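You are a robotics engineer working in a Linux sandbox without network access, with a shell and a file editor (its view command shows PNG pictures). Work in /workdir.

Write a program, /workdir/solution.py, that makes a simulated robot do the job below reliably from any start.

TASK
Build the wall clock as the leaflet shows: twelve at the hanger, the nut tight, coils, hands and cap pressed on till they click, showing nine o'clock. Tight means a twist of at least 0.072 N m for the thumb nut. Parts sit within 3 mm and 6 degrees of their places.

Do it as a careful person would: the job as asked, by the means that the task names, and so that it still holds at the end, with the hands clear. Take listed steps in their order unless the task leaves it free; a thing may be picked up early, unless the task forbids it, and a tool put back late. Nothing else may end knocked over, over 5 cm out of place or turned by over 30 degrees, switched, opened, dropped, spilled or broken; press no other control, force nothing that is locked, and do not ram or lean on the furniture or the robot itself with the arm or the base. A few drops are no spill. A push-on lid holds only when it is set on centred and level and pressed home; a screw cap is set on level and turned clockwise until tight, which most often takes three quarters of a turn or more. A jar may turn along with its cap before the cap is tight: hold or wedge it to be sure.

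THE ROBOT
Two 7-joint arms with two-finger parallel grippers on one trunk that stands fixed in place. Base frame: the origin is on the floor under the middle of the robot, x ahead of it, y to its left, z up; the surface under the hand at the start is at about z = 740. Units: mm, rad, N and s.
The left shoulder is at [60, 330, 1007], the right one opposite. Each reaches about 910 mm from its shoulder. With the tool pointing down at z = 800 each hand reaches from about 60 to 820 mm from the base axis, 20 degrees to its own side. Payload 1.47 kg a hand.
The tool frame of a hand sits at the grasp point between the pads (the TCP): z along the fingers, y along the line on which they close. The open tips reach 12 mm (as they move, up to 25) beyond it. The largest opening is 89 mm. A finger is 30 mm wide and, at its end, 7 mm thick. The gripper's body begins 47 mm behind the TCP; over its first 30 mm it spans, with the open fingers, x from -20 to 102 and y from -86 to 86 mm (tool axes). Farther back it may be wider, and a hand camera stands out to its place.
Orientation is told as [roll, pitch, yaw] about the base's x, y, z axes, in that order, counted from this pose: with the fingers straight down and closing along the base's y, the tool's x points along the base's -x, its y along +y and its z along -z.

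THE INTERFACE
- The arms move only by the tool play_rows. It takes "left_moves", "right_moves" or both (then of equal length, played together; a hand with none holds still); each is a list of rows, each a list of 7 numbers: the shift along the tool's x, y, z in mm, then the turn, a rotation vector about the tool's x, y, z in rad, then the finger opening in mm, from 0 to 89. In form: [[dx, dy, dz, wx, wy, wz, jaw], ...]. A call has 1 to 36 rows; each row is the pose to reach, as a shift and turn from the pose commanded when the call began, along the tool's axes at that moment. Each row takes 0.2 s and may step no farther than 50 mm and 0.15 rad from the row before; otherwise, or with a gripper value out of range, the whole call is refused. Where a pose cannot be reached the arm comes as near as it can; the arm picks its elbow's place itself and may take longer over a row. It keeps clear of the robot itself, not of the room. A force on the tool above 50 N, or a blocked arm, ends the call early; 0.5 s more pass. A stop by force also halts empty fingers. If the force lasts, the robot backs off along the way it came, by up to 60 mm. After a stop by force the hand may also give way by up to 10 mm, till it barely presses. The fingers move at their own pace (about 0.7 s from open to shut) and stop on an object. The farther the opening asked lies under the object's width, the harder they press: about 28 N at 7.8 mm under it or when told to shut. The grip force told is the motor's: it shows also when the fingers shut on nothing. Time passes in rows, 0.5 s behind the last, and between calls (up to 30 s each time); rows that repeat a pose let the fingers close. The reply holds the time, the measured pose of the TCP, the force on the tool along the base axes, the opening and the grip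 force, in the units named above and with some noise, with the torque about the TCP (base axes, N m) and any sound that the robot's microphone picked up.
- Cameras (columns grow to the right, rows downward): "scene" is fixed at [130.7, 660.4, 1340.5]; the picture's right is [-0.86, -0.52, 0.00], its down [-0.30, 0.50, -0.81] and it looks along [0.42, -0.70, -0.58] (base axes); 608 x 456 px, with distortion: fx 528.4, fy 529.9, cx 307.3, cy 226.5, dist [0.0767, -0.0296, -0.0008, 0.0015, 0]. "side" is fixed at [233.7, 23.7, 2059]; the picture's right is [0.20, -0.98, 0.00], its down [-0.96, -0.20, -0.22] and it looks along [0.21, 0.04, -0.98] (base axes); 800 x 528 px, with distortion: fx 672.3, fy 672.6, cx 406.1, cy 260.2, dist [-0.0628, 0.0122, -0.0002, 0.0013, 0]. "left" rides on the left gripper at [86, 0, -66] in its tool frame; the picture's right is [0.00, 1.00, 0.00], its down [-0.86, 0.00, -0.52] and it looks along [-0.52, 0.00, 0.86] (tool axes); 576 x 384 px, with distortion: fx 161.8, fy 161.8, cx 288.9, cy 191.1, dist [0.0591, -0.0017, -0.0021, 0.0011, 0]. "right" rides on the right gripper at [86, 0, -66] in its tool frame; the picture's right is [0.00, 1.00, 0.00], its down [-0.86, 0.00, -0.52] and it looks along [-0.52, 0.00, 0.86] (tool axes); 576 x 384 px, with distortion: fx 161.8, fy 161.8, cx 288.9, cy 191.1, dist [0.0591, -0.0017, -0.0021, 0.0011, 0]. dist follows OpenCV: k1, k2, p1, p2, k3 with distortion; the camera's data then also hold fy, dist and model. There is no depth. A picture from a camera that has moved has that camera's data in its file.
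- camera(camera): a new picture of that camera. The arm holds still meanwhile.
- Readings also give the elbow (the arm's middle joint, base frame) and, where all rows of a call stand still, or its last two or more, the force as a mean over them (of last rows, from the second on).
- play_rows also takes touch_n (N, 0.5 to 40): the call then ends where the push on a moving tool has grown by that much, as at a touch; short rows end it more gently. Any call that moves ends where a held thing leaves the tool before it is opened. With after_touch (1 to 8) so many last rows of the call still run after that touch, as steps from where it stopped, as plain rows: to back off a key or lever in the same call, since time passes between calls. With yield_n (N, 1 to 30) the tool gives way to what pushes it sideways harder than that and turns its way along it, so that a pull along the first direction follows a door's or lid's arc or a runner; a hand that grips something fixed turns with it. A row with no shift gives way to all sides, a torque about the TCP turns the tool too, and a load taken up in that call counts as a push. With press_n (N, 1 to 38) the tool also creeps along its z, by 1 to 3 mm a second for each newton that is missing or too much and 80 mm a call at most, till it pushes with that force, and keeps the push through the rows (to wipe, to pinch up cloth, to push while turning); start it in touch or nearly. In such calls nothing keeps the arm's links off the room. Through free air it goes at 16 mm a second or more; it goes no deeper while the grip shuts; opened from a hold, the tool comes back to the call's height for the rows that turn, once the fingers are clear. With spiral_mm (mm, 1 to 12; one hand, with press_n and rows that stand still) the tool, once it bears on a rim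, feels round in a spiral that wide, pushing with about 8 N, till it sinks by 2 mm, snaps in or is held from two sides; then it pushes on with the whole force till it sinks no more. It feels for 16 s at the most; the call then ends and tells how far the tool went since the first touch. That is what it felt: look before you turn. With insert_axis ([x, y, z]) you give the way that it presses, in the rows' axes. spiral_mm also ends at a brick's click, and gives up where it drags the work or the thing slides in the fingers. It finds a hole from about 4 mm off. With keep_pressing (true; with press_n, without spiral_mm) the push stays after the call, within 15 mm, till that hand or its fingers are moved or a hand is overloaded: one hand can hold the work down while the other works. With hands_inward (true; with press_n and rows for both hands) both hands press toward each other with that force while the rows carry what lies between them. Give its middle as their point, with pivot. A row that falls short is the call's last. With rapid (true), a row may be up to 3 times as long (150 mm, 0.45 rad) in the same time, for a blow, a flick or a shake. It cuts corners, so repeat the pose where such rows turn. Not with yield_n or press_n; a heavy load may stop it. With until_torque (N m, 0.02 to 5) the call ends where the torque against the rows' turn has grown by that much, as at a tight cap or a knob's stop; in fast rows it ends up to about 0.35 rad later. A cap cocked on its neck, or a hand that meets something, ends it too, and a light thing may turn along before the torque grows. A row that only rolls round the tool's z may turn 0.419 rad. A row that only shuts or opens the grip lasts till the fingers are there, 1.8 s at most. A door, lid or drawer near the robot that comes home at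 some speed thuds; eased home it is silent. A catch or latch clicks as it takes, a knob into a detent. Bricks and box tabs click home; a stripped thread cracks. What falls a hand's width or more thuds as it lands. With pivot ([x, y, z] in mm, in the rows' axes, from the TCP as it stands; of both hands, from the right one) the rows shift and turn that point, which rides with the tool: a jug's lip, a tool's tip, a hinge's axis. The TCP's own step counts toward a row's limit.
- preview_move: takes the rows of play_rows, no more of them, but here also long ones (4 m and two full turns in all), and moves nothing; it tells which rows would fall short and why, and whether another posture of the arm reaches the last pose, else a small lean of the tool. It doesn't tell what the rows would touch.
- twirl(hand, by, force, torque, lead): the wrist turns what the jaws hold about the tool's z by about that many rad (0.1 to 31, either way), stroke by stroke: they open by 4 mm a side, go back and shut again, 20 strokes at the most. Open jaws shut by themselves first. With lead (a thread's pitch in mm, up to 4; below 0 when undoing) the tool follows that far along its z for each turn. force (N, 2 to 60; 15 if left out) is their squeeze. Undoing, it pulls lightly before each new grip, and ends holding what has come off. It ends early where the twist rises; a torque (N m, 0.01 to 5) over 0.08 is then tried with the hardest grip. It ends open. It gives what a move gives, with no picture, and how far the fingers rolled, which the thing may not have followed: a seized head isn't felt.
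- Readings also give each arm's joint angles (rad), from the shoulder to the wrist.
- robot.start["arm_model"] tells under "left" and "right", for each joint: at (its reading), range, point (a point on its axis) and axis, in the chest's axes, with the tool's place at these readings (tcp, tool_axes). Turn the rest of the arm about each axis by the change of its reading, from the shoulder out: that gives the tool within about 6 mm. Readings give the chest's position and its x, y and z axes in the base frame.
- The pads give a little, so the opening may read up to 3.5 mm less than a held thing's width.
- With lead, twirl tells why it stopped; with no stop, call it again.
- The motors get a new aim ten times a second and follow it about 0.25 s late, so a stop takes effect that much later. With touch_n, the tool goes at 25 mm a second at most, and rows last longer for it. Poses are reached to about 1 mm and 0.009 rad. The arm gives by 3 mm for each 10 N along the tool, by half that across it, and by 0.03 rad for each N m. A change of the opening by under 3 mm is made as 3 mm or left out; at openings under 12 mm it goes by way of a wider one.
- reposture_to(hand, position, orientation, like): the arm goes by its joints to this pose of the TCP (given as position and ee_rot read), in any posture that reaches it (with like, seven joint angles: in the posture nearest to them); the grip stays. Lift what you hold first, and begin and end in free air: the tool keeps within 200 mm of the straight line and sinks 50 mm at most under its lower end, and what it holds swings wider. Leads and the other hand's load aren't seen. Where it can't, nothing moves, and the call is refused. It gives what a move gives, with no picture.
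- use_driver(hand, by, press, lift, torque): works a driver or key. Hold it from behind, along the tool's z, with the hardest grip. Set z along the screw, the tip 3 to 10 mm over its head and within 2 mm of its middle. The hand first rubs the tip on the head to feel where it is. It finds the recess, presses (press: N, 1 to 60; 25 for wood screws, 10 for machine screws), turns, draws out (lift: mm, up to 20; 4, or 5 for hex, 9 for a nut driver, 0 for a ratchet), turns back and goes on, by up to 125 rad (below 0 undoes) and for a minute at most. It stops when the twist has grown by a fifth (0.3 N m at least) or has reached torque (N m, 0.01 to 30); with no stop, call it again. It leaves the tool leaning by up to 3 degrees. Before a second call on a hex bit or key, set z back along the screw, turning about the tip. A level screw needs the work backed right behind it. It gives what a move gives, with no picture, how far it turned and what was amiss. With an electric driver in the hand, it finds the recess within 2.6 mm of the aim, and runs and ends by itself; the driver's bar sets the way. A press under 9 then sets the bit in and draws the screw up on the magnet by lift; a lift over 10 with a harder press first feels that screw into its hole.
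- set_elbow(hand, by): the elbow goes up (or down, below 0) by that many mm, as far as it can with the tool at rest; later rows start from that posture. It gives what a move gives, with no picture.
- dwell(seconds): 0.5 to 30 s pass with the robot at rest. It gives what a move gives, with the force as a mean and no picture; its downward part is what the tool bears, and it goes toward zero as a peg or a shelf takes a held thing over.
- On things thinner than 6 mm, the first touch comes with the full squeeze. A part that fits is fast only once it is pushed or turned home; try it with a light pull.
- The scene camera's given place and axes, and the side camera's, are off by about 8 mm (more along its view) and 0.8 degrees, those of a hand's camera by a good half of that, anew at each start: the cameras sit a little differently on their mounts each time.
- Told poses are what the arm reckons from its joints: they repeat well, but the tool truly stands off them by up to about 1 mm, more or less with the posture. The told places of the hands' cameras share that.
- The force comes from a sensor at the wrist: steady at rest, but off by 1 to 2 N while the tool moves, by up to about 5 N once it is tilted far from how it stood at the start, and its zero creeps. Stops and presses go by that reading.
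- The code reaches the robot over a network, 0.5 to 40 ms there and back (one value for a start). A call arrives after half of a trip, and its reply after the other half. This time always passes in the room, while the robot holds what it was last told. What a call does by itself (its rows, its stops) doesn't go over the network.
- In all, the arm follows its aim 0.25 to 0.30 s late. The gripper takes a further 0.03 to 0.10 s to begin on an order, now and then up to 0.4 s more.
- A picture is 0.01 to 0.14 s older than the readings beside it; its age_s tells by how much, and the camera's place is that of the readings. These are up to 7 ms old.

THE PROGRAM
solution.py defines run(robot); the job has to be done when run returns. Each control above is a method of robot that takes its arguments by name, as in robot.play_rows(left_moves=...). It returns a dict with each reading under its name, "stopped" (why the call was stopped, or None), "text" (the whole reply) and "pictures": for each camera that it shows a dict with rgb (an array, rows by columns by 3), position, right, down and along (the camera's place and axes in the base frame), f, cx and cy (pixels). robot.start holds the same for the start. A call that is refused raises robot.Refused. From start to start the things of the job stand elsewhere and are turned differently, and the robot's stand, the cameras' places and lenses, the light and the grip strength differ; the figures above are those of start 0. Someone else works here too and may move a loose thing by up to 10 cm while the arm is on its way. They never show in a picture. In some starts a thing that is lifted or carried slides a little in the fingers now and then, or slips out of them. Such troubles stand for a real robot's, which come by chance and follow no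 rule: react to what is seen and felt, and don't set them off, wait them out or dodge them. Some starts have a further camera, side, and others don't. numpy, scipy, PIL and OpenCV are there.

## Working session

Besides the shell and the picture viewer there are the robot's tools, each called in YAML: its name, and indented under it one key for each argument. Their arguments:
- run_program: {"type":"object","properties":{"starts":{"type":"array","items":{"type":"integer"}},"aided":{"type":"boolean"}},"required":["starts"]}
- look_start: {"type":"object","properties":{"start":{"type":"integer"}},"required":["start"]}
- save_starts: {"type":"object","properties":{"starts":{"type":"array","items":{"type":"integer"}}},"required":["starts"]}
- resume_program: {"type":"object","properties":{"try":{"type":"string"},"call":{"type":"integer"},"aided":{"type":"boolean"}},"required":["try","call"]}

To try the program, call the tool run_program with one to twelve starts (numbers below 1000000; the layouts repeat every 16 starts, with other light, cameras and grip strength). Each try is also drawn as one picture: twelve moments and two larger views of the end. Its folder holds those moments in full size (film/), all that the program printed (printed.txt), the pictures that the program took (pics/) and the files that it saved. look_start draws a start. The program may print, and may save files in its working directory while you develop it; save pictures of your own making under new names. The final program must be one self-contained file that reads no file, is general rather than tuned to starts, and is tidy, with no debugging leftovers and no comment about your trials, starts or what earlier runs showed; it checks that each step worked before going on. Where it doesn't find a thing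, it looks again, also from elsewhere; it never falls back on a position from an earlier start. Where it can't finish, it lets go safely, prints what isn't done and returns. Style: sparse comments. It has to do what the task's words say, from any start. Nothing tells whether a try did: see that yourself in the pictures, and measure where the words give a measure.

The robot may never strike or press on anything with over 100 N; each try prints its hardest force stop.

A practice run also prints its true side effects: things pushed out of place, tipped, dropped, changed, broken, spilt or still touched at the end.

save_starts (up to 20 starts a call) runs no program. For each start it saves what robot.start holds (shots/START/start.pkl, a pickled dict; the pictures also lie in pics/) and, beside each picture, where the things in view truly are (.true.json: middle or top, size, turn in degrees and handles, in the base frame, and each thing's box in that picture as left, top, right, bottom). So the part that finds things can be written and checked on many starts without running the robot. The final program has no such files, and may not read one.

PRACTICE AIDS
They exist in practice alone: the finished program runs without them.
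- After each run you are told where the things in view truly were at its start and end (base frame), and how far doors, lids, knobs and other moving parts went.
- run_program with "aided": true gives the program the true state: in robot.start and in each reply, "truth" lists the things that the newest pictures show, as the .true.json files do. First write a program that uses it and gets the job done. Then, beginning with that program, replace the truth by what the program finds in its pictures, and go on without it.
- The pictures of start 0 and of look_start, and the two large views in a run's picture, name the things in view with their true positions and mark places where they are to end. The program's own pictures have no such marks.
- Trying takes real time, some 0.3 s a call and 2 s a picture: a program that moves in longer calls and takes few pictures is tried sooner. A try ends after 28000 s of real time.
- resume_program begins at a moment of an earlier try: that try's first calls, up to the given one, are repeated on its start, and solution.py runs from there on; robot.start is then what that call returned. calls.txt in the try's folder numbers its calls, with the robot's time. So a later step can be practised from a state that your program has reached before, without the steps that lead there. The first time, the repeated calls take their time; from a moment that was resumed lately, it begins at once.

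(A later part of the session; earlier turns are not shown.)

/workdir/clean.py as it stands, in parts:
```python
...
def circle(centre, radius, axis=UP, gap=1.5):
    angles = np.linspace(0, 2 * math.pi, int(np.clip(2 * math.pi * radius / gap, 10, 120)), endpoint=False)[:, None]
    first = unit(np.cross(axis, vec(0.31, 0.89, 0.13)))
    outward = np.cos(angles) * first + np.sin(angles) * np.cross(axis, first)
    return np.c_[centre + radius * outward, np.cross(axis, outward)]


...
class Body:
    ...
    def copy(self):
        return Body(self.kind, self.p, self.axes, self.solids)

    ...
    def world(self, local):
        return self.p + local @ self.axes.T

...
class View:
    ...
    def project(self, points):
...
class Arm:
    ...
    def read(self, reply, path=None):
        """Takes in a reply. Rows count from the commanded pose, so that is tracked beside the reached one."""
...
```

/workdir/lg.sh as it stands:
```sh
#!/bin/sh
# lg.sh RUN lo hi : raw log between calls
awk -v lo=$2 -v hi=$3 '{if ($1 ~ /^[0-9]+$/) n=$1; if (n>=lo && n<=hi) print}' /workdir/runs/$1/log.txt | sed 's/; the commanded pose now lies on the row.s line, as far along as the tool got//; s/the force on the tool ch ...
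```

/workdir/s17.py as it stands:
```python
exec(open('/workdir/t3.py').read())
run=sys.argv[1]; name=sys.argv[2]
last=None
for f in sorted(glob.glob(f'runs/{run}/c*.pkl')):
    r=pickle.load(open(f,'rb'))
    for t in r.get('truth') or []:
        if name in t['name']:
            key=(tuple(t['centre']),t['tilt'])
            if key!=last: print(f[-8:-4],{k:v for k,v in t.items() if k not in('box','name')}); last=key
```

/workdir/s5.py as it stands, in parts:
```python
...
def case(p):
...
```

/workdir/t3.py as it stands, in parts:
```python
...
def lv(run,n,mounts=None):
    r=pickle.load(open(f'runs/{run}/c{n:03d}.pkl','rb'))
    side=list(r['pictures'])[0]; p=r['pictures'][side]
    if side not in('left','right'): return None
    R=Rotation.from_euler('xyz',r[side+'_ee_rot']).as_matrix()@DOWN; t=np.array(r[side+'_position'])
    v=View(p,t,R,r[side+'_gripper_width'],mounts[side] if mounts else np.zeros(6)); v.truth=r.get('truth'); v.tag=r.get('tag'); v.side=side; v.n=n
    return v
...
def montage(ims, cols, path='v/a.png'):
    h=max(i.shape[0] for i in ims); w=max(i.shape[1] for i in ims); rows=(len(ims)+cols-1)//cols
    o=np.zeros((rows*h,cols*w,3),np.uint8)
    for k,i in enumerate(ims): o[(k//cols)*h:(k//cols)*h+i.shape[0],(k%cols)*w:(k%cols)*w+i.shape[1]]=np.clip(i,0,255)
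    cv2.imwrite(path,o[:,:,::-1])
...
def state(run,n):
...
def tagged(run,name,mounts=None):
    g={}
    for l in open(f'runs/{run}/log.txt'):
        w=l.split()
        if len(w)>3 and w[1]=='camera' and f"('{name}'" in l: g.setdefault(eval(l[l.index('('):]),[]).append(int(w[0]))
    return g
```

```bash
cd /workdir && python3 s17.py 016_start2 minute | cut -c1-150 | tail -32; ./lg.sh 016_start2 386 399 200
```

```text
c004 {'centre': [587.0, -193.0, 754.0], 'size': [12.0, 52.0, 7.0], 'yaw': -15.0, 'tilt': 27, 'foot_top_z': [739.0, 769.0]}
c118 {'centre': [587.0, -193.0, 754.0], 'size': [12.0, 52.0, 7.0], 'yaw': -15.0, 'tilt': 26, 'foot_top_z': [739.0, 769.0]}
c242 {'centre': [585.0, -193.0, 754.0], 'size': [12.0, 52.0, 7.0], 'yaw': -13.0, 'tilt': 25, 'foot_top_z': [739.0, 768.0]}
c305 {'centre': [585.0, -194.0, 754.0], 'size': [12.0, 52.0, 7.0], 'yaw': -14.0, 'tilt': 25, 'foot_top_z': [739.0, 768.0]}
c377 {'centre': [507.0, -69.0, 755.0], 'size': [12.0, 52.0, 7.0], 'yaw': 109.0, 'tilt': 0, 'foot_top_z': [752.0, 759.0]}
c392 {'centre': [569.0, 104.0, 816.0], 'size': [12.0, 52.0, 7.0], 'yaw': 120.0, 'tilt': 25, 'foot_top_z': [801.0, 830.0]}
c394 {'centre': [536.0, 99.0, 819.0], 'size': [12.0, 52.0, 7.0], 'yaw': -121.0, 'tilt': 18, 'foot_top_z': [808.0, 830.0]}
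c396 {'centre': [557.0, 74.0, 819.0], 'size': [12.0, 52.0, 7.0], 'yaw': -1.0, 'tilt': 17, 'foot_top_z': [807.0, 830.0]}
c398 {'centre': [573.0, 90.0, 822.0], 'size': [12.0, 52.0, 7.0], 'yaw': -95.0, 'tilt': 7, 'foot_top_z': [815.0, 829.0]}
c405 {'centre': [517.0, -74.0, 755.0], 'size': [12.0, 52.0, 7.0], 'yaw': -136.0, 'tilt': 0, 'foot_top_z': [752.0, 759.0]}
c422 {'centre': [568.0, 103.0, 815.0], 'size': [12.0, 52.0, 7.0], 'yaw': 119.0, 'tilt': 25, 'foot_top_z': [801.0, 829.0]}
c424 {'centre': [538.0, 98.0, 818.0], 'size': [12.0, 52.0, 7.0], 'yaw': -120.0, 'tilt': 17, 'foot_top_z': [807.0, 829.0]}
c426 {'centre': [556.0, 75.0, 817.0], 'size': [12.0, 52.0, 7.0], 'yaw': 0.0, 'tilt': 16, 'foot_top_z': [807.0, 828.0]}
c430 {'centre': [573.0, 90.0, 822.0], 'size': [12.0, 52.0, 7.0], 'yaw': -95.0, 'tilt': 9, 'foot_top_z': [815.0, 830.0]}
c437 {'centre': [518.0, -75.0, 755.0], 'size': [12.0, 52.0, 7.0], 'yaw': -136.0, 'tilt': 0, 'foot_top_z': [752.0, 759.0]}
c450 {'centre': [568.0, 103.0, 818.0], 'size': [12.0, 52.0, 7.0], 'yaw': 120.0, 'tilt': 18, 'foot_top_z': [807.0, 830.0]}
c452 {'centre': [537.0, 98.0, 818.0], 'size': [12.0, 52.0, 7.0], 'yaw': -120.0, 'tilt': 17, 'foot_top_z': [808.0, 829.0]}
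c454 {'centre': [557.0, 73.0, 819.0], 'size': [12.0, 52.0, 7.0], 'yaw': 0.0, 'tilt': 17, 'foot_top_z': [808.0, 829.0]}
c456 {'centre': [573.0, 89.0, 822.0], 'size': [12.0, 52.0, 7.0], 'yaw': -95.0, 'tilt': 9, 'foot_top_z': [815.0, 830.0]}
c463 {'centre': [517.0, -74.0, 755.0], 'size': [12.0, 52.0, 7.0], 'yaw': -136.0, 'tilt': 0, 'foot_top_z': [752.0, 759.0]}
c476 {'centre': [568.0, 103.0, 815.0], 'size': [12.0, 52.0, 7.0], 'yaw': 121.0, 'tilt': 25, 'foot_top_z': [800.0, 829.0]}
c478 {'centre': [536.0, 97.0, 816.0], 'size': [12.0, 52.0, 7.0], 'yaw': -120.0, 'tilt': 24, 'foot_top_z': [802.0, 830.0]}
c480 {'centre': [557.0, 74.0, 816.0], 'size': [12.0, 52.0, 7.0], 'yaw': -1.0, 'tilt': 24, 'foot_top_z': [802.0, 830.0]}
c482 {'centre': [574.0, 89.0, 820.0], 'size': [12.0, 52.0, 7.0], 'yaw': -96.0, 'tilt': 1, 'foot_top_z': [816.0, 823.0]}
c493 {'centre': [574.0, 91.0, 801.0], 'size': [12.0, 52.0, 7.0], 'yaw': -90.0, 'tilt': 0, 'foot_top_z': [797.0, 804.0]}
386 left=(11, [54.7, 6.08, 80.2, -0.06, 0.43, -0.27, 23.8]) -> 990.9 [526.2, -63.1, 803.6] [0.0, -0.002, 0.342] [-0.4, 0.0, -0.2] [0.0, -0.07, 0.0] 23.6 0.1 []
387 camera left ('descend_and_shut', 'minute', 383)
   >>>   fit1 minute shift [ 0.6 -0.4  0. ] tool [-0.5 -0.6  0. ] sc 0.62
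388 left=(11, [0.07, 0.09, 24.05, 0.0, 0.0, 0.0, 23.8]) touch_n=4.0 -> 993.8 [525.7, -62.4, 779.1] [0.0, -0.002, 0.342] [-0.7, -0.2, -0.5] [0.03, -0.11, 0.0] 23.6 0.1 []
389 left=(3, [0.0, 0.0, 0.0, 0.0, 0.0, 0.0, 0.0]) -> 995.1 [525.8, -62.4, 779.2] [0.0, -0.002, 0.342] [-0.6, -0.2, -0.6] [0.03, -0.09, 0.0] 12.1 27.6 []
   >>> descend_and_shut left width 12.1 [0.1s]
390 left=(3, [-0.01, 0.0, -20.0, 0.0, 0.0, 0.0, 0.0]) -> 996.3 [525.6, -62.0, 798.9] [0.0, -0.002, 0.342] [-0.8, 0.0, -0.2] [0.01, -0.13, -0.01] 12.1 27.8 []
391 left=(10, [-105.29, 143.3, -45.19, -0.06, -0.43, -0.25, 0.0]) -> 998.9 [577.6, 107.5, 844.2] [0.003, -0.436, 0.597] [0.5, -0.4, 0.6] [0.04, 0.09, 0.02] 12.1 27.6 []
392 camera left ('sight_post', 'shaft', 390)
393 left=(20, [38.48, 24.56, -17.98, -0.88, 0.0, -1.9, 0.0]) -> 1003.5 [528.2, 104.0, 844.9] [-0.003, -0.438, 2.689] [-1.2, -0.3, 0.3] [0.03, -0.18, -0.04] 12.1 27.9 []
394 camera left ('sight_post', 'shaft', 390)
395 left=(20, [38.51, 24.46, -17.9, -0.89, -0.0, -1.9, 0.0]) -> 1008.1 [556.0, 63.7, 844.9] [0.002, -0.436, -1.501] [-0.7, -0.3, -1.5] [-0.03, -0.11, 0.06] 12.1 27.9 []
396 camera left ('sight_post', 'shaft', 390)
   >>> sight_post shaft p[553.1  91.  760. ] yaw -0.6 tilt 0 sc 0.36 clock face p[553.8  91.6 776. ] yaw -0.6 tilt 0 sc 0.35 | err [-0.2 -0.4  0.4] T0 dyaw -0.6 [0.5s]
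397 left=(17, [26.27, -1.02, -9.02, 0.36, 0.33, 1.62, 0.0]) -> 1012.5 [552.8, 91.3, 841.6] [-0.002, -0.005, 3.135] [-0.4, -0.2, -0.6] [0.03, -0.07, 0.0] 12.1 28.2 []
398 camera left ('hover', 'minute', 396)
   >>>   fit1 minute shift [0.7 0.2 0. ] tool [ 0.7 -0.2 -0. ] sc 0.51
399 left=(4, [-0.1, -0.01, -40.0, 0.0, 0.0, 0.0, 0.0]) -> 1014.0 [552.6, 91.0, 881.3] [-0.002, -0.003, 3.135] [-0.6, -0.1, -0.5] [0.03, -0.1, 0.0] 12.1 27.5 []
   >>> plan_laying [502.7 -59.8 779.2] z_axis [ 0.  0. -1.] -> minute p[502.9 -59.9 752. ] yaw -41.6 tilt 0 sc 0.00 | err [ -55.2 -163.2 -106.4] T7 dyaw -36.6 [0.0s]
```

```bash
cd /workdir && for r in 016_start2 016_start7 016_start4; do echo $r; grep -E "touch_n=(18|25|32)|press_n|snap" runs/$r/log.txt | sed 's/; the commanded pose now lies on the row.s line, as far along as the tool got//; s/the force on the tool changed by as much as was asked/TOUCH/; s/play_rows //' | cut -c1-240; done; ./lg.sh 016_start4 157 166 250
```

```text
016_start2
113 left=(35, [0.12, -0.01, 0.01, 0.0, 0.0, 0.0, 0.0]) press_n=3.0 -> 241.2 [550.8, 90.4, 791.5] [0.002, 0.002, 3.112] [-0.3, -0.7, 2.4] [0.05, 0.04, 0.03] 56.0 27.5 []
174 left=(10, [-3.97, -1.36, 10.99, 0.0, 0.0, 0.0, 0.0]) touch_n=18 -> 372.7 [611.3, 90.1, 808.4] [0.003, 0.018, 3.065] [-1.0, -0.1, 13.7] [0.07, -0.09, 0.01] 20.3 27.5 []
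175 left=(12, [-5.03, -1.7, 13.24, 0.0, 0.0, 0.0, 0.0]) touch_n=25 -> 375.6 [610.4, 90.4, 805.8] [0.004, 0.026, 3.065] [-0.6, -0.1, 26.4] [0.16, 0.02, 0.01] 20.3 28.1 ['heard: snap']
205 left=(10, [1.23, -3.99, 11.0, 0.0, 0.0, 0.0, 0.0]) touch_n=18 -> 442.0 [558.0, 142.5, 807.9] [0.012, -0.005, -1.639] [-1.2, -1.1, 14.2] [0.14, -0.06, 0.0] 22.0 28.1 []
206 left=(12, [1.52, -5.01, 13.27, 0.0, 0.0, 0.0, 0.0]) touch_n=25 -> 445.0 [557.8, 142.3, 805.7] [0.021, -0.005, -1.639] [-0.8, -0.7, 29.6] [0.29, 0.13, -0.01] 22.0 28.2 ['heard: snap']
237 left=(10, [3.56, 2.11, 11.02, 0.0, 0.0, 0.0, 0.0]) touch_n=18 -> 516.4 [503.5, 90.0, 808.0] [-0.002, -0.007, 0.045] [-0.3, 0.2, 15.4] [0.02, 0.07, 0.0] 22.0 27.4 []
238 left=(12, [4.44, 2.64, 13.3, 0.0, 0.0, 0.0, 0.0]) touch_n=25 -> 519.3 [503.6, 90.3, 805.2] [-0.004, -0.014, 0.047] [0.6, 1.0, 33.6] [0.2, 0.41, 0.0] 22.0 27.6 ['heard: snap']
268 left=(10, [-1.94, 3.76, 10.98, 0.0, 0.0, 0.0, 0.0]) touch_n=18 -> 583.0 [554.2, 39.0, 808.4] [-0.017, 0.014, 1.517] [-0.8, -0.4, 12.9] [-0.03, -0.04, 0.01] 20.3 28.0 []
269 left=(12, [-2.52, 4.72, 13.22, 0.0, 0.0, 0.0, 0.0]) touch_n=25 -> 586.0 [553.8, 38.3, 806.0] [-0.016, 0.014, 1.513] [1.2, -2.5, 0.2] [-0.03, -0.05, -0.01] 20.3 27.7 ['heard: snap', "stopped in row 12 (left hand): TOUCH"]
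353 left=(10, [2.08, -3.63, 11.0, 0.0, 0.0, 0.0, 0.0]) touch_n=18 -> 904.5 [553.0, 90.1, 815.2] [0.01, -0.003, -1.497] [-1.0, -0.1, 13.9] [0.06, -0.05, 0.01] 14.0 27.5 ['heard: snap']
485 left=(35, [0.02, -0.01, -0.04, 0.0, 0.0, 0.0, 0.0]) press_n=3.0 -> 1213.7 [553.4, 90.4, 824.1] [0.001, 0.0, -3.051] [-1.4, -0.1, 2.0] [0.05, 0.0, 0.0] 12.1 27.5 []
487 left=(10, [-3.58, -2.17, 11.0, 0.0, 0.0, 0.0, 0.0]) touch_n=18 -> 1217.6 [552.6, 90.7, 823.1] [0.009, 0.012, -3.051] [-0.1, 0.1, 13.3] [0.07, -0.05, 0.0] 12.1 27.7 ['heard: snap']
016_start7
102 left=(35, [0.05, -0.06, -0.05, 0.0, 0.0, 0.0, 0.0]) press_n=3.0 -> 218.7 [600.7, 140.6, 792.3] [-0.002, 0.0, 3.124] [0.3, -0.4, 0.7] [0.01, -0.1, 0.02] 55.9 26.4 []
168 left=(10, [-4.01, -1.16, 11.0, 0.0, 0.0, 0.0, 0.0]) touch_n=18 -> 357.7 [660.5, 140.5, 808.8] [0.0, 0.021, 3.125] [-0.1, -0.3, 12.9] [0.04, -0.18, -0.02] 21.6 26.9 []
169 left=(12, [-5.14, -1.44, 13.23, 0.0, 0.0, 0.0, 0.0]) touch_n=25 -> 360.8 [660.1, 140.4, 805.5] [0.003, 0.035, 3.126] [2.7, -1.3, 22.3] [0.06, -0.18, -0.04] 21.6 27.1 ['heard: snap']
218 left=(10, [0.74, -4.1, 11.01, 0.0, 0.0, 0.0, 0.0]) touch_n=18 -> 476.4 [608.5, 193.4, 808.3] [0.014, -0.002, -1.646] [-1.1, 0.2, 14.9] [0.18, -0.05, -0.02] 20.3 27.0 []
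219 left=(12, [0.88, -5.18, 13.26, 0.0, 0.0, 0.0, 0.0]) touch_n=25 -> 479.4 [607.8, 193.3, 805.3] [0.024, -0.003, -1.648] [-0.5, -0.7, 27.5] [0.23, 0.07, -0.04] 20.3 26.6 ['heard: snap']
256 left=(10, [3.82, 1.68, 11.0, 0.0, 0.0, 0.0, 0.0]) touch_n=18 -> 567.0 [553.4, 140.5, 808.8] [-0.007, -0.006, 0.042] [-2.5, 0.3, 15.4] [0.09, 0.1, -0.05] 21.6 26.7 ['heard: snap']
391 left=(10, [-1.77, 3.77, 11.0, 0.0, 0.0, 0.0, 0.0]) touch_n=18 -> 912.3 [606.0, 88.2, 808.5] [-0.014, 0.007, 1.595] [0.1, -0.7, 13.0] [-0.05, -0.07, -0.03] 21.6 26.9 []
392 left=(12, [-2.26, 4.77, 13.25, 0.0, 0.0, 0.0, 0.0]) touch_n=25 -> 915.9 [605.7, 87.9, 805.8] [-0.01, 0.003, 1.594] [1.6, -0.8, -1.0] [0.03, -0.19, -0.03] 21.6 26.9 ['heard: snap', "stopped in row 12 (left hand): TOUCH"]
016_start4
160 left=(10, [-3.92, -1.31, 11.02, 0.0, 0.0, 0.0, 0.0]) touch_n=18 -> 339.2 [609.9, 140.6, 806.2] [0.002, 0.012, 3.135] [-0.8, 0.6, 12.4] [-0.07, -0.09, 0.02] 21.6 28.2 []
161 left=(12, [-4.96, -1.65, 13.27, 0.0, 0.0, 0.0, 0.0]) touch_n=25 -> 342.2 [609.7, 140.8, 804.8] [0.004, 0.014, 3.136] [0.3, 1.0, 28.1] [0.07, 0.42, 0.01] 21.6 28.2 []
162 left=(14, [-5.86, -1.97, 15.58, 0.0, 0.0, 0.0, 0.0]) touch_n=32 -> 345.5 [609.4, 140.9, 804.8] [0.007, 0.028, 3.136] [0.2, 0.5, 49.0] [0.21, 0.71, 0.02] 21.6 28.1 []
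157 camera left ('hover', 'coil', 155)
   >>>   fit1 coil shift [ 0.1 -0.2 -0. ] tool [ 0.1  0.2 -0. ] sc 0.37
   >>> held_as_seen expected [617.5 141.1 791.1] seen coil p[617.5 141.1 791.1] yaw 45.2 tilt 0 sc 0.00 | err [-0.5  0.1 -1.7] T0 [0.1s]
158 left=(1, [-0.0, 0.04, -0.08, -0.0, 0.0, 0.0, 0.0]) -> 333.6 [609.7, 141.1, 818.6] [-0.002, -0.004, 3.135] [0.1, 0.6, 0.0] [-0.09, 0.0, 0.01] 21.6 27.7 []
   >>> hover [609.8 140.8 807.4] [0.1s]
159 left=(12, [0.05, 0.01, 13.1, 0.0, 0.0, 0.0, 0.0]) touch_n=3.0 -> 336.7 [609.4, 140.6, 806.9] [-0.002, -0.004, 3.135] [0.3, 0.5, 0.2] [-0.08, 0.0, 0.01] 21.6 28.0 ["stopped in row 12 (left hand): TOUCH"]
   >>> lower short 1.0 foot [617.1 140.6 779.5] F [0.3 0.5 0.2] [0.0s]
   >>> ease_in off [-0.4 -0.2 -0.5] [0.0s]
160 left=(10, [-3.92, -1.31, 11.02, 0.0, 0.0, 0.0, 0.0]) touch_n=18 -> 339.2 [609.9, 140.6, 806.2] [0.002, 0.012, 3.135] [-0.8, 0.6, 12.4] [-0.07, -0.09, 0.02] 21.6 28.2 []
161 left=(12, [-4.96, -1.65, 13.27, 0.0, 0.0, 0.0, 0.0]) touch_n=25 -> 342.2 [609.7, 140.8, 804.8] [0.004, 0.014, 3.136] [0.3, 1.0, 28.1] [0.07, 0.42, 0.01] 21.6 28.2 []
162 left=(14, [-5.86, -1.97, 15.58, 0.0, 0.0, 0.0, 0.0]) touch_n=32 -> 345.5 [609.4, 140.9, 804.8] [0.007, 0.028, 3.136] [0.2, 0.5, 49.0] [0.21, 0.71, 0.02] 21.6 28.1 []
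   >>> press_home False foot [617.9 140.7 777.7] [0.0s]
163 left=(4, [1.12, 0.28, -39.98, 0.0, 0.0, 0.0, 0.0]) -> 346.8 [599.7, 143.3, 809.5] [0.005, 0.012, 3.133] [8.3, -3.2, -0.5] [-0.16, -0.22, -0.01] 20.5 28.0 []
   >>> plan_laying [491.3 -28.1 779.4] z_axis [ 0.  0. -1.] -> coil p[497.3 -33.  752. ] yaw 5.9 tilt 0 sc 0.00 | err [-42.7 -50.    0.2] T0 [0.0s]
164 left=(13, [-107.0, 172.23, 9.67, 0.0, -0.01, 0.68, 0.0]) -> 350.0 [487.5, -26.2, 797.3] [0.004, -0.012, 2.449] [-0.1, 0.4, -0.1] [-0.06, -0.03, 0.02] 20.5 27.7 []
165 left=(19, [-406.07, -192.09, -198.61, -0.0, 0.01, -0.69, 0.0]) -> 354.3 [301.9, 380.9, 1001.1] [-0.003, -0.007, 3.14] [0.4, 0.5, -0.3] [-0.07, 0.04, 0.02] 20.5 28.2 []
   >>> END
```

```bash
cd /workdir && ./lg.sh 016_start2 173 178 250; ./lg.sh 016_start2 236 241 250; ./lg.sh 016_start2 352 356 250; ./lg.sh 016_start2 486 492 250; grep -E "press_n=2[0-9]" -A2 runs/01[0-5]*/log.txt | cut -c1-260 | head -40
```

```text
173 left=(12, [-0.03, -0.0, 13.1, 0.0, 0.0, 0.0, 0.0]) touch_n=3.0 -> 370.1 [611.2, 90.1, 809.0] [-0.002, 0.002, 3.065] [-0.2, -0.5, 0.5] [0.08, -0.02, 0.0] 20.3 27.3 ["stopped in row 12 (left hand): TOUCH"]
   >>> lower short 2.4 foot [618.4  89.6 780.9] F [-0.2 -0.5  0.5] [0.0s]
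   >>> ease_in off [-0.  -0.1  0.9] [0.0s]
174 left=(10, [-3.97, -1.36, 10.99, 0.0, 0.0, 0.0, 0.0]) touch_n=18 -> 372.7 [611.3, 90.1, 808.4] [0.003, 0.018, 3.065] [-1.0, -0.1, 13.7] [0.07, -0.09, 0.01] 20.3 27.5 []
175 left=(12, [-5.03, -1.7, 13.24, 0.0, 0.0, 0.0, 0.0]) touch_n=25 -> 375.6 [610.4, 90.4, 805.8] [0.004, 0.026, 3.065] [-0.6, -0.1, 26.4] [0.16, 0.02, 0.01] 20.3 28.1 ['heard: snap']
   >>> press_home True foot [618.3  89.7 777.9] [0.0s]
176 left=(3, [0.0, 0.0, 0.0, 0.0, 0.0, 0.0, 26.3]) -> 377.8 [610.1, 90.7, 806.0] [0.003, 0.024, 3.065] [0.0, -0.4, 0.1] [0.06, 0.0, 0.0] 26.5 0.0 []
177 left=(4, [1.17, 0.18, -44.98, 0.0, 0.0, 0.0, 26.3]) -> 379.2 [603.2, 94.0, 829.7] [0.002, 0.004, 3.065] [0.1, -0.6, -0.8] [0.09, 0.03, 0.02] 26.8 0.0 []
178 left=(20, [-100.04, 160.76, 21.22, -0.18, -0.16, -1.72, 89.0]) -> 383.9 [491.3, -58.9, 808.0] [-0.002, -0.204, -1.496] [-0.2, -0.8, -0.9] [0.08, -0.03, 0.01] 88.7 0.0 []
236 left=(12, [-0.03, -0.05, 13.1, 0.0, 0.0, 0.0, 0.0]) touch_n=3.0 -> 513.8 [503.6, 89.9, 808.9] [0.004, 0.002, 0.045] [0.0, 0.0, 0.9] [-0.01, -0.02, 0.01] 22.0 28.1 ["stopped in row 12 (left hand): TOUCH"]
   >>> lower short 2.2 foot [496.1  89.7 780.7] F [0.  0.  0.9] [0.0s]
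   >>> ease_in off [0.  0.  0.7] [0.0s]
237 left=(10, [3.56, 2.11, 11.02, 0.0, 0.0, 0.0, 0.0]) touch_n=18 -> 516.4 [503.5, 90.0, 808.0] [-0.002, -0.007, 0.045] [-0.3, 0.2, 15.4] [0.02, 0.07, 0.0] 22.0 27.4 []
238 left=(12, [4.44, 2.64, 13.3, 0.0, 0.0, 0.0, 0.0]) touch_n=25 -> 519.3 [503.6, 90.3, 805.2] [-0.004, -0.014, 0.047] [0.6, 1.0, 33.6] [0.2, 0.41, 0.0] 22.0 27.6 ['heard: snap']
   >>> press_home True foot [496.5  89.8 776.9] [0.0s]
239 left=(3, [0.0, 0.0, 0.0, 0.0, 0.0, 0.0, 28.0]) -> 521.5 [503.5, 90.4, 805.4] [-0.002, -0.013, 0.045] [-0.4, -0.3, 0.0] [0.04, -0.06, 0.0] 28.1 0.0 []
240 left=(4, [-0.63, -0.18, -45.0, 0.0, 0.0, 0.0, 28.0]) -> 522.9 [496.0, 94.0, 829.4] [0.004, -0.002, 0.047] [-0.5, -0.5, -0.2] [0.09, -0.07, 0.0] 28.1 0.1 []
241 left=(11, [-53.81, -180.79, 20.39, 0.05, -0.21, 0.43, 89.0]) -> 525.8 [557.4, -83.9, 808.4] [-0.002, -0.204, -0.386] [0.1, -0.2, 0.0] [0.04, 0.02, 0.0] 88.7 0.1 []
352 left=(24, [-0.01, -0.0, 26.9, 0.0, 0.0, 0.0, 0.0]) touch_n=3.0 -> 902.0 [552.8, 90.5, 816.6] [0.004, 0.0, -1.506] [-0.5, 0.0, 0.2] [0.0, -0.06, 0.0] 14.0 27.7 ["stopped in row 24 (left hand): TOUCH"]
   >>> lower short 2.0 foot [552.9  90.8 789.5] F [-0.5  0.   0.2] [0.0s]
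   >>> ease_in off [-0.3 -0.3  0.5] [0.0s]
353 left=(10, [2.08, -3.63, 11.0, 0.0, 0.0, 0.0, 0.0]) touch_n=18 -> 904.5 [553.0, 90.1, 815.2] [0.01, -0.003, -1.497] [-1.0, -0.1, 13.9] [0.06, -0.05, 0.01] 14.0 27.5 ['heard: snap']
   >>> press_home True foot [553.3  90.3 788.1] [0.0s]
354 left=(3, [0.0, 0.0, 0.0, 0.0, 0.0, 0.0, 20.0]) -> 906.3 [553.0, 90.1, 815.2] [0.01, -0.003, -1.497] [-0.3, -0.2, -0.3] [0.03, -0.06, 0.0] 20.0 0.1 []
355 left=(4, [-0.13, 0.45, -45.0, 0.0, 0.0, 0.0, 20.0]) -> 907.7 [550.1, 92.7, 850.9] [0.0, 0.002, -1.497] [-0.5, 0.0, -0.3] [0.0, -0.08, 0.0] 20.0 0.0 []
356 left=(17, [305.26, -228.24, -148.49, -0.0, -0.0, 1.64, 20.0]) -> 911.7 [301.0, 381.1, 998.7] [0.005, 0.0, 3.133] [-0.5, -0.2, -0.4] [0.05, -0.07, -0.01] 20.0 0.0 []
486 left=(3, [0.0, -0.0, 2.3, 0.0, 0.0, 0.0, 0.0]) touch_n=3.0 -> 1215.1 [553.4, 90.6, 824.2] [0.0, 0.0, -3.051] [-0.4, 0.0, 0.0] [0.04, -0.03, -0.01] 12.1 28.0 ["stopped in row 3 (left hand): TOUCH"]
   >>> lower short 2.4 foot [553.9  90.6 797.4] F [-0.4  0.   0. ] [0.0s]
   >>> ease_in off [ 0.3 -0.   0.9] [0.0s]
487 left=(10, [-3.58, -2.17, 11.0, 0.0, 0.0, 0.0, 0.0]) touch_n=18 -> 1217.6 [552.6, 90.7, 823.1] [0.009, 0.012, -3.051] [-0.1, 0.1, 13.3] [0.07, -0.05, 0.0] 12.1 27.7 ['heard: snap']
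   >>> press_home True foot [553.4  90.5 796.3] [0.0s]
488 left=(3, [0.0, 0.0, 0.0, 0.0, 0.0, 0.0, 18.1]) -> 1219.4 [552.3, 90.9, 823.1] [0.007, 0.01, -3.051] [-0.2, -0.2, -0.5] [0.03, -0.03, 0.0] 18.0 0.1 []
489 left=(4, [0.54, 0.4, -44.99, 0.0, 0.0, 0.0, 18.1]) -> 1220.8 [549.9, 92.6, 857.6] [0.002, 0.0, -3.051] [-0.2, -0.2, -0.4] [0.04, -0.04, 0.0] 18.0 0.1 []
490 left=(16, [-222.87, -308.54, -143.02, 0.0, -0.0, 0.09, 18.1]) -> 1224.8 [300.1, 379.5, 1000.5] [0.002, 0.0, -3.136] [-0.7, -0.1, -0.4] [0.03, -0.11, -0.01] 18.0 0.1 []
491 right=(21, [402.28, -264.43, 203.91, 0.16, -0.17, 1.49, 89.0]) -> 1229.9 [702.9, -63.9, 798.9] [-0.005, -0.211, 1.644] [1.2, 0.2, 0.3] [-0.02, 0.16, 0.01] 88.7 0.4 []
492 right=(8, [1.81, 0.81, 2.17, -0.0, 0.0, 0.0, 89.0]) -> 1232.2 [701.8, -65.5, 795.2] [0.0, -0.208, 1.644] [0.7, 0.4, -0.4] [-0.03, 0.1, 0.01] 88.7 0.2 []
runs/011_start10/log.txt:56 play_rows left=(3, [0.0, 0.0, 0.0, 0.0, 0.0, 0.0, 0.0]) press_n=20 spiral_mm=3 -> 136.3 [558.7, 140.5, 805.5] [-0.004, 0.022, 0.009] [-0.2, 0.0, 0.6] [0.0, -0.03, 0.01] 20.4 28.0 ['the left tool went since the first touch: [3.9, 0.3
runs/011_start10/log.txt-57 camera left over pin
runs/011_start10/log.txt-58 play_rows left=(3, [0.0, 0.0, 0.0, 0.0, 0.0, 0.0, 28.0]) -> 137.7 [558.7, 140.5, 805.5] [-0.004, 0.022, 0.009] [-0.2, 0.2, 0.2] [-0.02, -0.03, 0.01] 27.6 0.0 []
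--
runs/015_start10/log.txt:182 play_rows left=(5, [0.0, 0.0, 0.0, 0.0, 0.0, 0.0, 0.0]) press_n=22 -> 382.4 [662.4, 140.9, 805.1] [0.0, 0.003, 3.088] [-8.7, 2.3, 21.4] [0.05, 0.37, 0.0] 20.4 28.7 ['heard: snap']
runs/015_start10/log.txt-   >>> press_home True foot [669.8 140.5 779.4] [0.0s]
runs/015_start10/log.txt-183 play_rows left=(3, [0.0, 0.0, 0.0, 0.0, 0.0, 0.0, 26.4]) -> 384.6 [662.4, 141.0, 805.1] [-0.002, 0.002, 3.089] [-0.1, 0.1, 0.4] [-0.04, -0.02, 0.0] 26.8 0.1 []
--
runs/015_start10/log.txt:214 play_rows left=(5, [0.0, 0.0, 0.0, 0.0, 0.0, 0.0, 0.0]) press_n=22 -> 447.1 [608.5, 192.1, 804.8] [0.0, 0.005, -1.653] [-10.0, 1.4, 22.1] [0.03, 0.31, 0.08] 20.4 27.8 ['heard: snap']
runs/015_start10/log.txt-   >>> press_home True foot [609.1 199.8 778.6] [0.0s]
runs/015_start10/log.txt-215 play_rows left=(3, [0.0, 0.0, 0.0, 0.0, 0.0, 0.0, 26.4]) -> 449.4 [608.5, 192.1, 805.0] [-0.002, 0.005, -1.653] [0.2, 0.5, 0.3] [-0.08, 0.03, 0.0] 26.8 0.0 []
--
runs/015_start10/log.txt:245 play_rows left=(5, [0.0, 0.0, 0.0, 0.0, 0.0, 0.0, 0.0]) press_n=22 -> 517.6 [556.7, 140.4, 804.8] [0.0, 0.0, -0.005] [-9.7, 4.7, 22.2] [0.0, 0.23, 0.0] 22.0 28.2 ['heard: snap']
runs/015_start10/log.txt-   >>> press_home True foot [549.4 140.4 778.7] [0.0s]
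runs/015_start10/log.txt-246 play_rows left=(3, [0.0, 0.0, 0.0, 0.0, 0.0, 0.0, 28.0]) -> 519.8 [556.8, 140.4, 804.9] [0.0, 0.0, -0.005] [0.1, 0.2, 0.6] [-0.04, 0.0, 0.01] 28.0 0.1 []
--
runs/015_start10/log.txt:277 play_rows left=(5, [0.0, 0.0, 0.0, 0.0, 0.0, 0.0, 0.0]) press_n=22 -> 580.9 [611.1, 86.3, 805.0] [-0.005, 0.002, 1.56] [-8.4, 5.0, 24.6] [0.07, 0.46, 0.03] 20.4 27.5 []
runs/015_start10/log.txt:278 play_rows left=(5, [0.0, 0.0, 0.0, 0.0, 0.0, 0.0, 0.0]) press_n=28 -> 582.5 [611.5, 86.2, 804.9] [-0.007, 0.005, 1.559] [-10.5, 5.0, 32.5] [0.59, 0.38, 0.02] 20.4 27.9 []
runs/015_start10/log.txt-279 play_rows left=(5, [0.0, 0.0, 0.0, 0.0, 0.0, 0.0, 0.0]) press_n=35 -> 584.1 [612.0, 86.0, 804.8] [-0.007, 0.002, 1.56] [-13.4, 6.4, 37.0] [0.32, 0.47, 0.09] 20.4 27.5 []
runs/015_start10/log.txt-   >>> press_home False foot [612.1  78.9 778.4] [0.0s]
--
runs/015_start10/log.txt:313 play_rows left=(5, [0.0, 0.0, 0.0, 0.0, 0.0, 0.0, 0.0]) press_n=22 -> 664.3 [609.1, 88.0, 805.1] [-0.005, 0.005, 1.588] [-8.6, 3.7, 19.8] [-0.02, 0.34, -0.06] 20.4 27.9 ['heard: snap']
runs/015_start10/log.txt-   >>> press_home True foot [609.4  80.3 778.7] [0.0s]
runs/015_start10/log.txt-314 play_rows left=(3, [0.0, 0.0, 0.0, 0.0, 0.0, 0.0, 26.4]) -> 666.1 [609.8, 88.0, 804.9] [-0.003, 0.003, 1.59] [-0.1, 0.0, 0.7] [-0.01, -0.02, 0.01] 26.8 0.2 []
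--
runs/015_start10/log.txt:429 play_rows left=(5, [0.0, 0.0, 0.0, 0.0, 0.0, 0.0, 0.0]) press_n=22 -> 1069.9 [609.9, 141.5, 814.1] [0.002, -0.004, -1.684] [-9.0, 0.8, 21.1] [0.01, 0.28, -0.01] 14.0 27.7 ['heard: snap']
runs/015_start10/log.txt-   >>> press_home True foot [610.  141.5 788. ] [0.0s]
runs/015_start10/log.txt-430 play_rows left=(3, [0.0, 0.0, 0.0, 0.0, 0.0, 0.0, 20.0]) -> 1072.1 [609.8, 141.4, 814.3] [-0.002, -0.002, -1.684] [0.4, 0.1, 0.7] [-0.03, 0.04, 0.01] 20.0 0.0 []
--
runs/015_start10/log.txt:571 play_rows left=(5, [0.0, 0.0, 0.0, 0.0, 0.0, 0.0, 0.0]) press_n=22 -> 1394.5 [609.7, 141.3, 821.7] [-0.004, 0.003, 3.046] [-8.0, 2.9, 21.1] [0.03, 0.13, -0.03] 12.0 27.8 ['heard: snap']
runs/015_start10/log.txt-   >>> press_home True foot [609.8 141.4 795.2] [0.0s]
runs/015_start10/log.txt-572 play_rows left=(3, [0.0, 0.0, 0.0, 0.0, 0.0, 0.0, 18.0]) -> 1396.7 [609.3, 141.5, 821.8] [-0.004, 0.005, 3.046] [0.1, 0.2, 0.9] [-0.05, 0.0, -0.01] 18.0 0.0 []
--
runs/015_start10/log.txt:623 play_rows left=(5, [0.0, 0.0, 0.0, 0.0, 0.0, 0.0, 0.0]) press_n=22 -> 1521.6 [610.7, 141.2, 829.2] [-0.004, 0.007, 2.761] [-8.4, 3.0, 20.0] [0.02, 0.13, 0.02] 12.8 27.6 ['heard: snap']
runs/015_start10/log.txt-   >>> press_home True foot [611.2 141.1 802.7] [0.0s]
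runs/015_start10/log.txt-624 play_rows left=(3, [0.0, 0.0, 0.0, 0.0, 0.0, 0.0, 18.8]) -> 1523.4 [610.8, 141.3, 829.3] [-0.004, 0.007, 2.761] [-0.2, 0.4, 1.1] [-0.08, -0.06, 0.0] 18.8 0.1 []
```

```bash
cd /workdir && cat > s18.py <<'E'
exec(open('/workdir/t3.py').read())
run=sys.argv[1]; ns=list(map(int,sys.argv[2].split(',')))
ims=[]
for n in ns:
    im=lv(run,n).rgb.copy().astype(np.uint8); cv2.putText(im,str(n),(3,14),0,0.5,(255,255,0),1); ims.append(im)
montage(ims,int(sys.argv[3]) if len(sys.argv)>3 else 2)
E
python3 s18.py 016_start2 476,478,480,482; grep -E "descend_and_shut|locate|plan_" runs/016_start4/out.txt | tail -6 | cut -c1-220
```

```text
  #90 t184 descend_and_shut left width 55.9 [0.1s]
  #127 t262 descend_and_shut left width 8.1 [0.1s]
  #144 t299 locate (T0 0.56) (T15 0.40) (T18 0.39) (T18 0.38) (T17 0.36) coil p[542.5 -44.7 752. ] yaw 0.5 tilt 0 sc 0.56 | err [-0.5  0.3  0.2] T0 [0.9s]
  #144 t299 plan_fitting az -45 lean 0 x_up 0.00 pt [ 7.5  0.  23.9] jaw 33 [1.4s]
  #148 t312 descend_and_shut left width 21.9 [0.1s]
  #163 t347 plan_laying [491.3 -28.1 779.4] z_axis [ 0.  0. -1.] -> coil p[497.3 -33.  752. ] yaw 5.9 tilt 0 sc 0.00 | err [-42.7 -50.    0.2] T0 [0.0s]
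```

View /workdir/v/a.png

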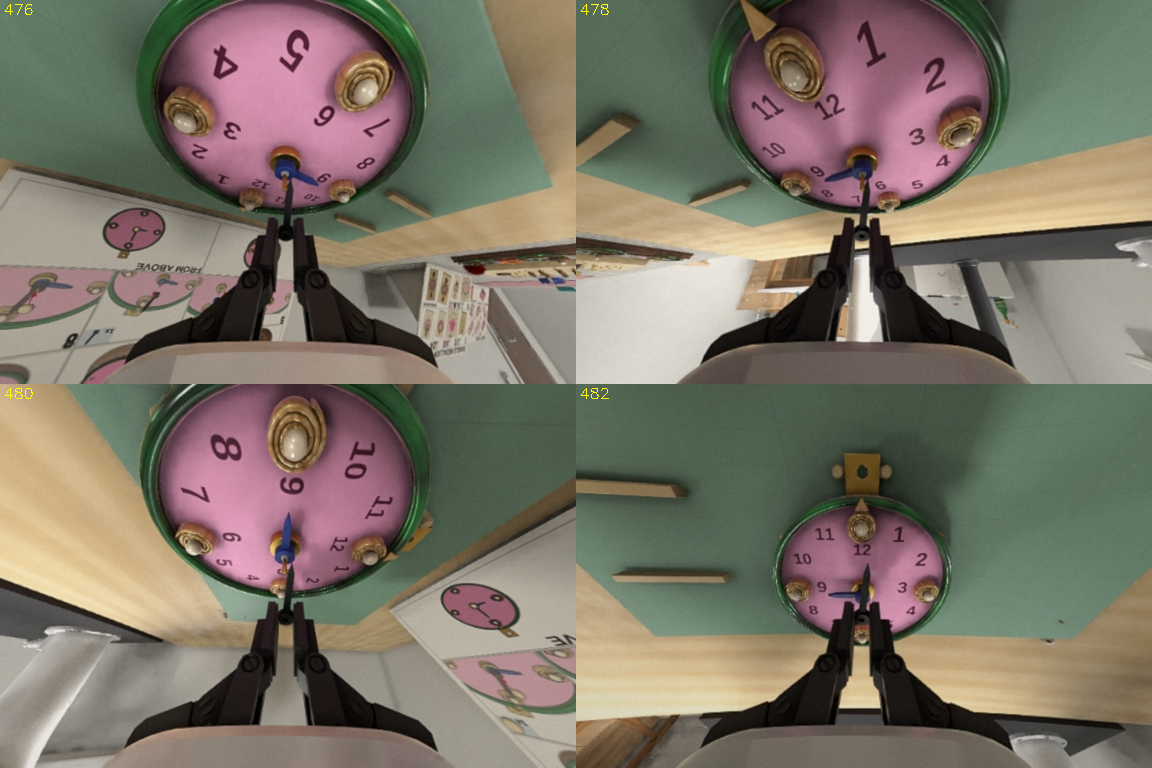

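```bash
cd /workdir && ./lg.sh 016_start4 144 157 220; python3 s17.py 016_start4 coil | awk '$1>="c140"' | cut -c1-140 | grep -v "748.0\]" | grep -v "543.0, 15" | head -20
```

```text
144 camera left ('examine', 'coil', 136)
   >>> locate (T0 0.56) (T15 0.40) (T18 0.39) (T18 0.38) (T17 0.36) coil p[542.5 -44.7 752. ] yaw 0.5 tilt 0 sc 0.56 | err [-0.5  0.3  0.2] T0 [0.9s]
   >>> examine coil at [543. -47. 752.] -> coil p[542.5 -44.7 752. ] yaw 0.5 tilt 0 sc 0.56 | err [-0.5  0.3  0.2] T0 [1.2s]
   >>> plan_fitting az -45 lean 0 x_up 0.00 pt [ 7.5  0.  23.9] jaw 33 [1.4s]
145 left=(28, [33.87, 26.66, -16.36, -0.54, 0.18, -2.45, 33.0]) -> 307.5 [536.9, -39.4, 803.6] [-0.001, -0.002, 2.355] [0.3, 0.4, -0.1] [-0.08, 0.02, 0.02] 33.2 0.0 []
146 camera left ('descend_and_shut', 'coil', 144)
   >>>   fit1 coil shift [0.1 0.  0. ] tool [ 0.1 -0.1 -0. ] sc 0.39
147 left=(11, [0.05, -0.03, 23.95, 0.0, 0.0, 0.0, 33.0]) touch_n=4.0 -> 310.3 [536.9, -39.5, 779.4] [-0.001, -0.004, 2.355] [0.0, 0.4, -0.1] [-0.04, -0.02, 0.01] 33.2 0.1 []
148 left=(3, [0.0, 0.0, 0.0, 0.0, 0.0, 0.0, 0.0]) -> 311.9 [536.9, -39.5, 779.4] [-0.001, -0.004, 2.355] [0.1, 0.4, 0.0] [-0.05, 0.01, 0.01] 21.9 27.7 []
   >>> descend_and_shut left width 21.9 [0.1s]
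149 left=(3, [-0.02, -0.01, -20.0, 0.0, 0.0, 0.0, 0.0]) -> 313.0 [536.8, -39.3, 800.2] [-0.001, -0.002, 2.355] [-0.1, 0.6, -0.1] [-0.09, -0.04, 0.01] 21.9 28.2 []
150 left=(20, [-68.04, -212.56, -30.39, 0.36, -0.33, 1.61, 0.0]) -> 317.6 [639.5, 158.8, 830.1] [-0.002, -0.438, 0.718] [-0.2, 0.4, 0.3] [-0.09, -0.02, -0.01] 21.6 27.6 []
151 camera left ('sight_post', 'pin', 149)
152 left=(22, [38.43, 24.51, -18.0, -0.89, -0.0, -1.9, 0.0]) -> 322.5 [591.0, 149.9, 830.7] [0.002, -0.435, 2.813] [0.1, 0.9, 0.3] [-0.1, -0.02, 0.06] 21.6 28.0 []
153 camera left ('sight_post', 'pin', 149)
154 left=(23, [38.55, 24.55, -17.92, -0.88, 0.0, -1.9, 0.0]) -> 327.7 [623.5, 113.2, 830.8] [0.0, -0.436, -1.37] [-0.1, 0.2, -0.4] [-0.04, -0.03, 0.03] 21.6 28.1 []
155 camera left ('sight_post', 'pin', 149)
   >>> sight_post pin p[617.4 140.8 776. ] yaw -0.0 tilt 0 sc 0.33 clock face p[558.1 140.5 776. ] yaw -0.0 tilt 0 sc 0.35 | err [0.1 0.5 0.4] T0 dyaw -0.0 [0.3s]
156 left=(21, [32.38, -8.09, -2.39, 0.39, 0.31, 1.74, 0.0]) -> 332.7 [609.8, 141.1, 818.5] [-0.002, -0.004, 3.135] [0.1, 0.3, -0.1] [-0.05, 0.01, 0.01] 21.6 28.2 []
157 camera left ('hover', 'coil', 155)
   >>>   fit1 coil shift [ 0.1 -0.2 -0. ] tool [ 0.1  0.2 -0. ] sc 0.37
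   >>> held_as_seen expected [617.5 141.1 791.1] seen coil p[617.5 141.1 791.1] yaw 45.2 tilt 0 sc 0.00 | err [-0.5  0.1 -1.7] T0 [0.1s]
c140 {'centre': [543.0, -45.0, 760.0], 'size': [22.0, 22.0, 16.0], 'yaw': -90.0, 'tilt': 0, 'foot_top_z': [752.0, 768.0]}
c142 {'centre': [543.0, -45.0, 760.0], 'size': [22.0, 22.0, 16.0], 'yaw': -90.0, 'tilt': 0, 'foot_top_z': [752.0, 768.0]}
c144 {'centre': [543.0, -45.0, 760.0], 'size': [22.0, 22.0, 16.0], 'yaw': -90.0, 'tilt': 0, 'foot_top_z': [752.0, 768.0]}
c146 {'centre': [543.0, -45.0, 760.0], 'size': [22.0, 22.0, 16.0], 'yaw': -90.0, 'tilt': 0, 'foot_top_z': [752.0, 768.0]}
c151 {'centre': [639.0, 159.0, 811.0], 'size': [22.0, 22.0, 16.0], 'yaw': -151.0, 'tilt': 25, 'foot_top_z': [798.0, 824.0]}
c153 {'centre': [591.0, 150.0, 812.0], 'size': [22.0, 22.0, 16.0], 'yaw': -31.0, 'tilt': 25, 'foot_top_z': [799.0, 825.0]}
c155 {'centre': [624.0, 113.0, 812.0], 'size': [22.0, 22.0, 16.0], 'yaw': 89.0, 'tilt': 25, 'foot_top_z': [799.0, 825.0]}
c157 {'centre': [618.0, 141.0, 801.0], 'size': [22.0, 22.0, 16.0], 'yaw': -11.0, 'tilt': 0, 'foot_top_z': [793.0, 809.0]}
```

```bash
cd /workdir && cat > s19.py <<'E'
exec(open('/workdir/t3.py').read())
run='016_start2'
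G=tagged(run,'sight_case'); ns=list(G.values())[0]; b,m=state(run,60); vs=[lv(run,n,m) for n in ns]
print(ns,b.case.p,b.board.p)
ims=[]
for v in vs:
    x,y=np.meshgrid(np.arange(-115,115,0.4),np.arange(115,-115,-0.4))
    uv=v.project(b.case.world(np.stack([x,y,float(sys.argv[1])+0*x],-1))).astype(np.float32)
    im=(255*(np.clip(cv2.remap(v.rgb,uv[...,0],uv[...,1],cv2.INTER_CUBIC),0,255)/255)**0.8).astype(np.uint8)
    for xx in range(-110,111,10):
        for yy in range(-110,111,10): cv2.circle(im,(int((xx+115)*2.5),int((115-yy)*2.5)),2 if xx%50==0 and yy%50==0 else 0,(255,0,0),-1)
    ims.append(im)
montage(ims,2)
E
python3 s19.py 14
```

```text
[34, 36, 38, 40] [558.22  89.93 752.  ] [593.54  90.66 752.  ]
```

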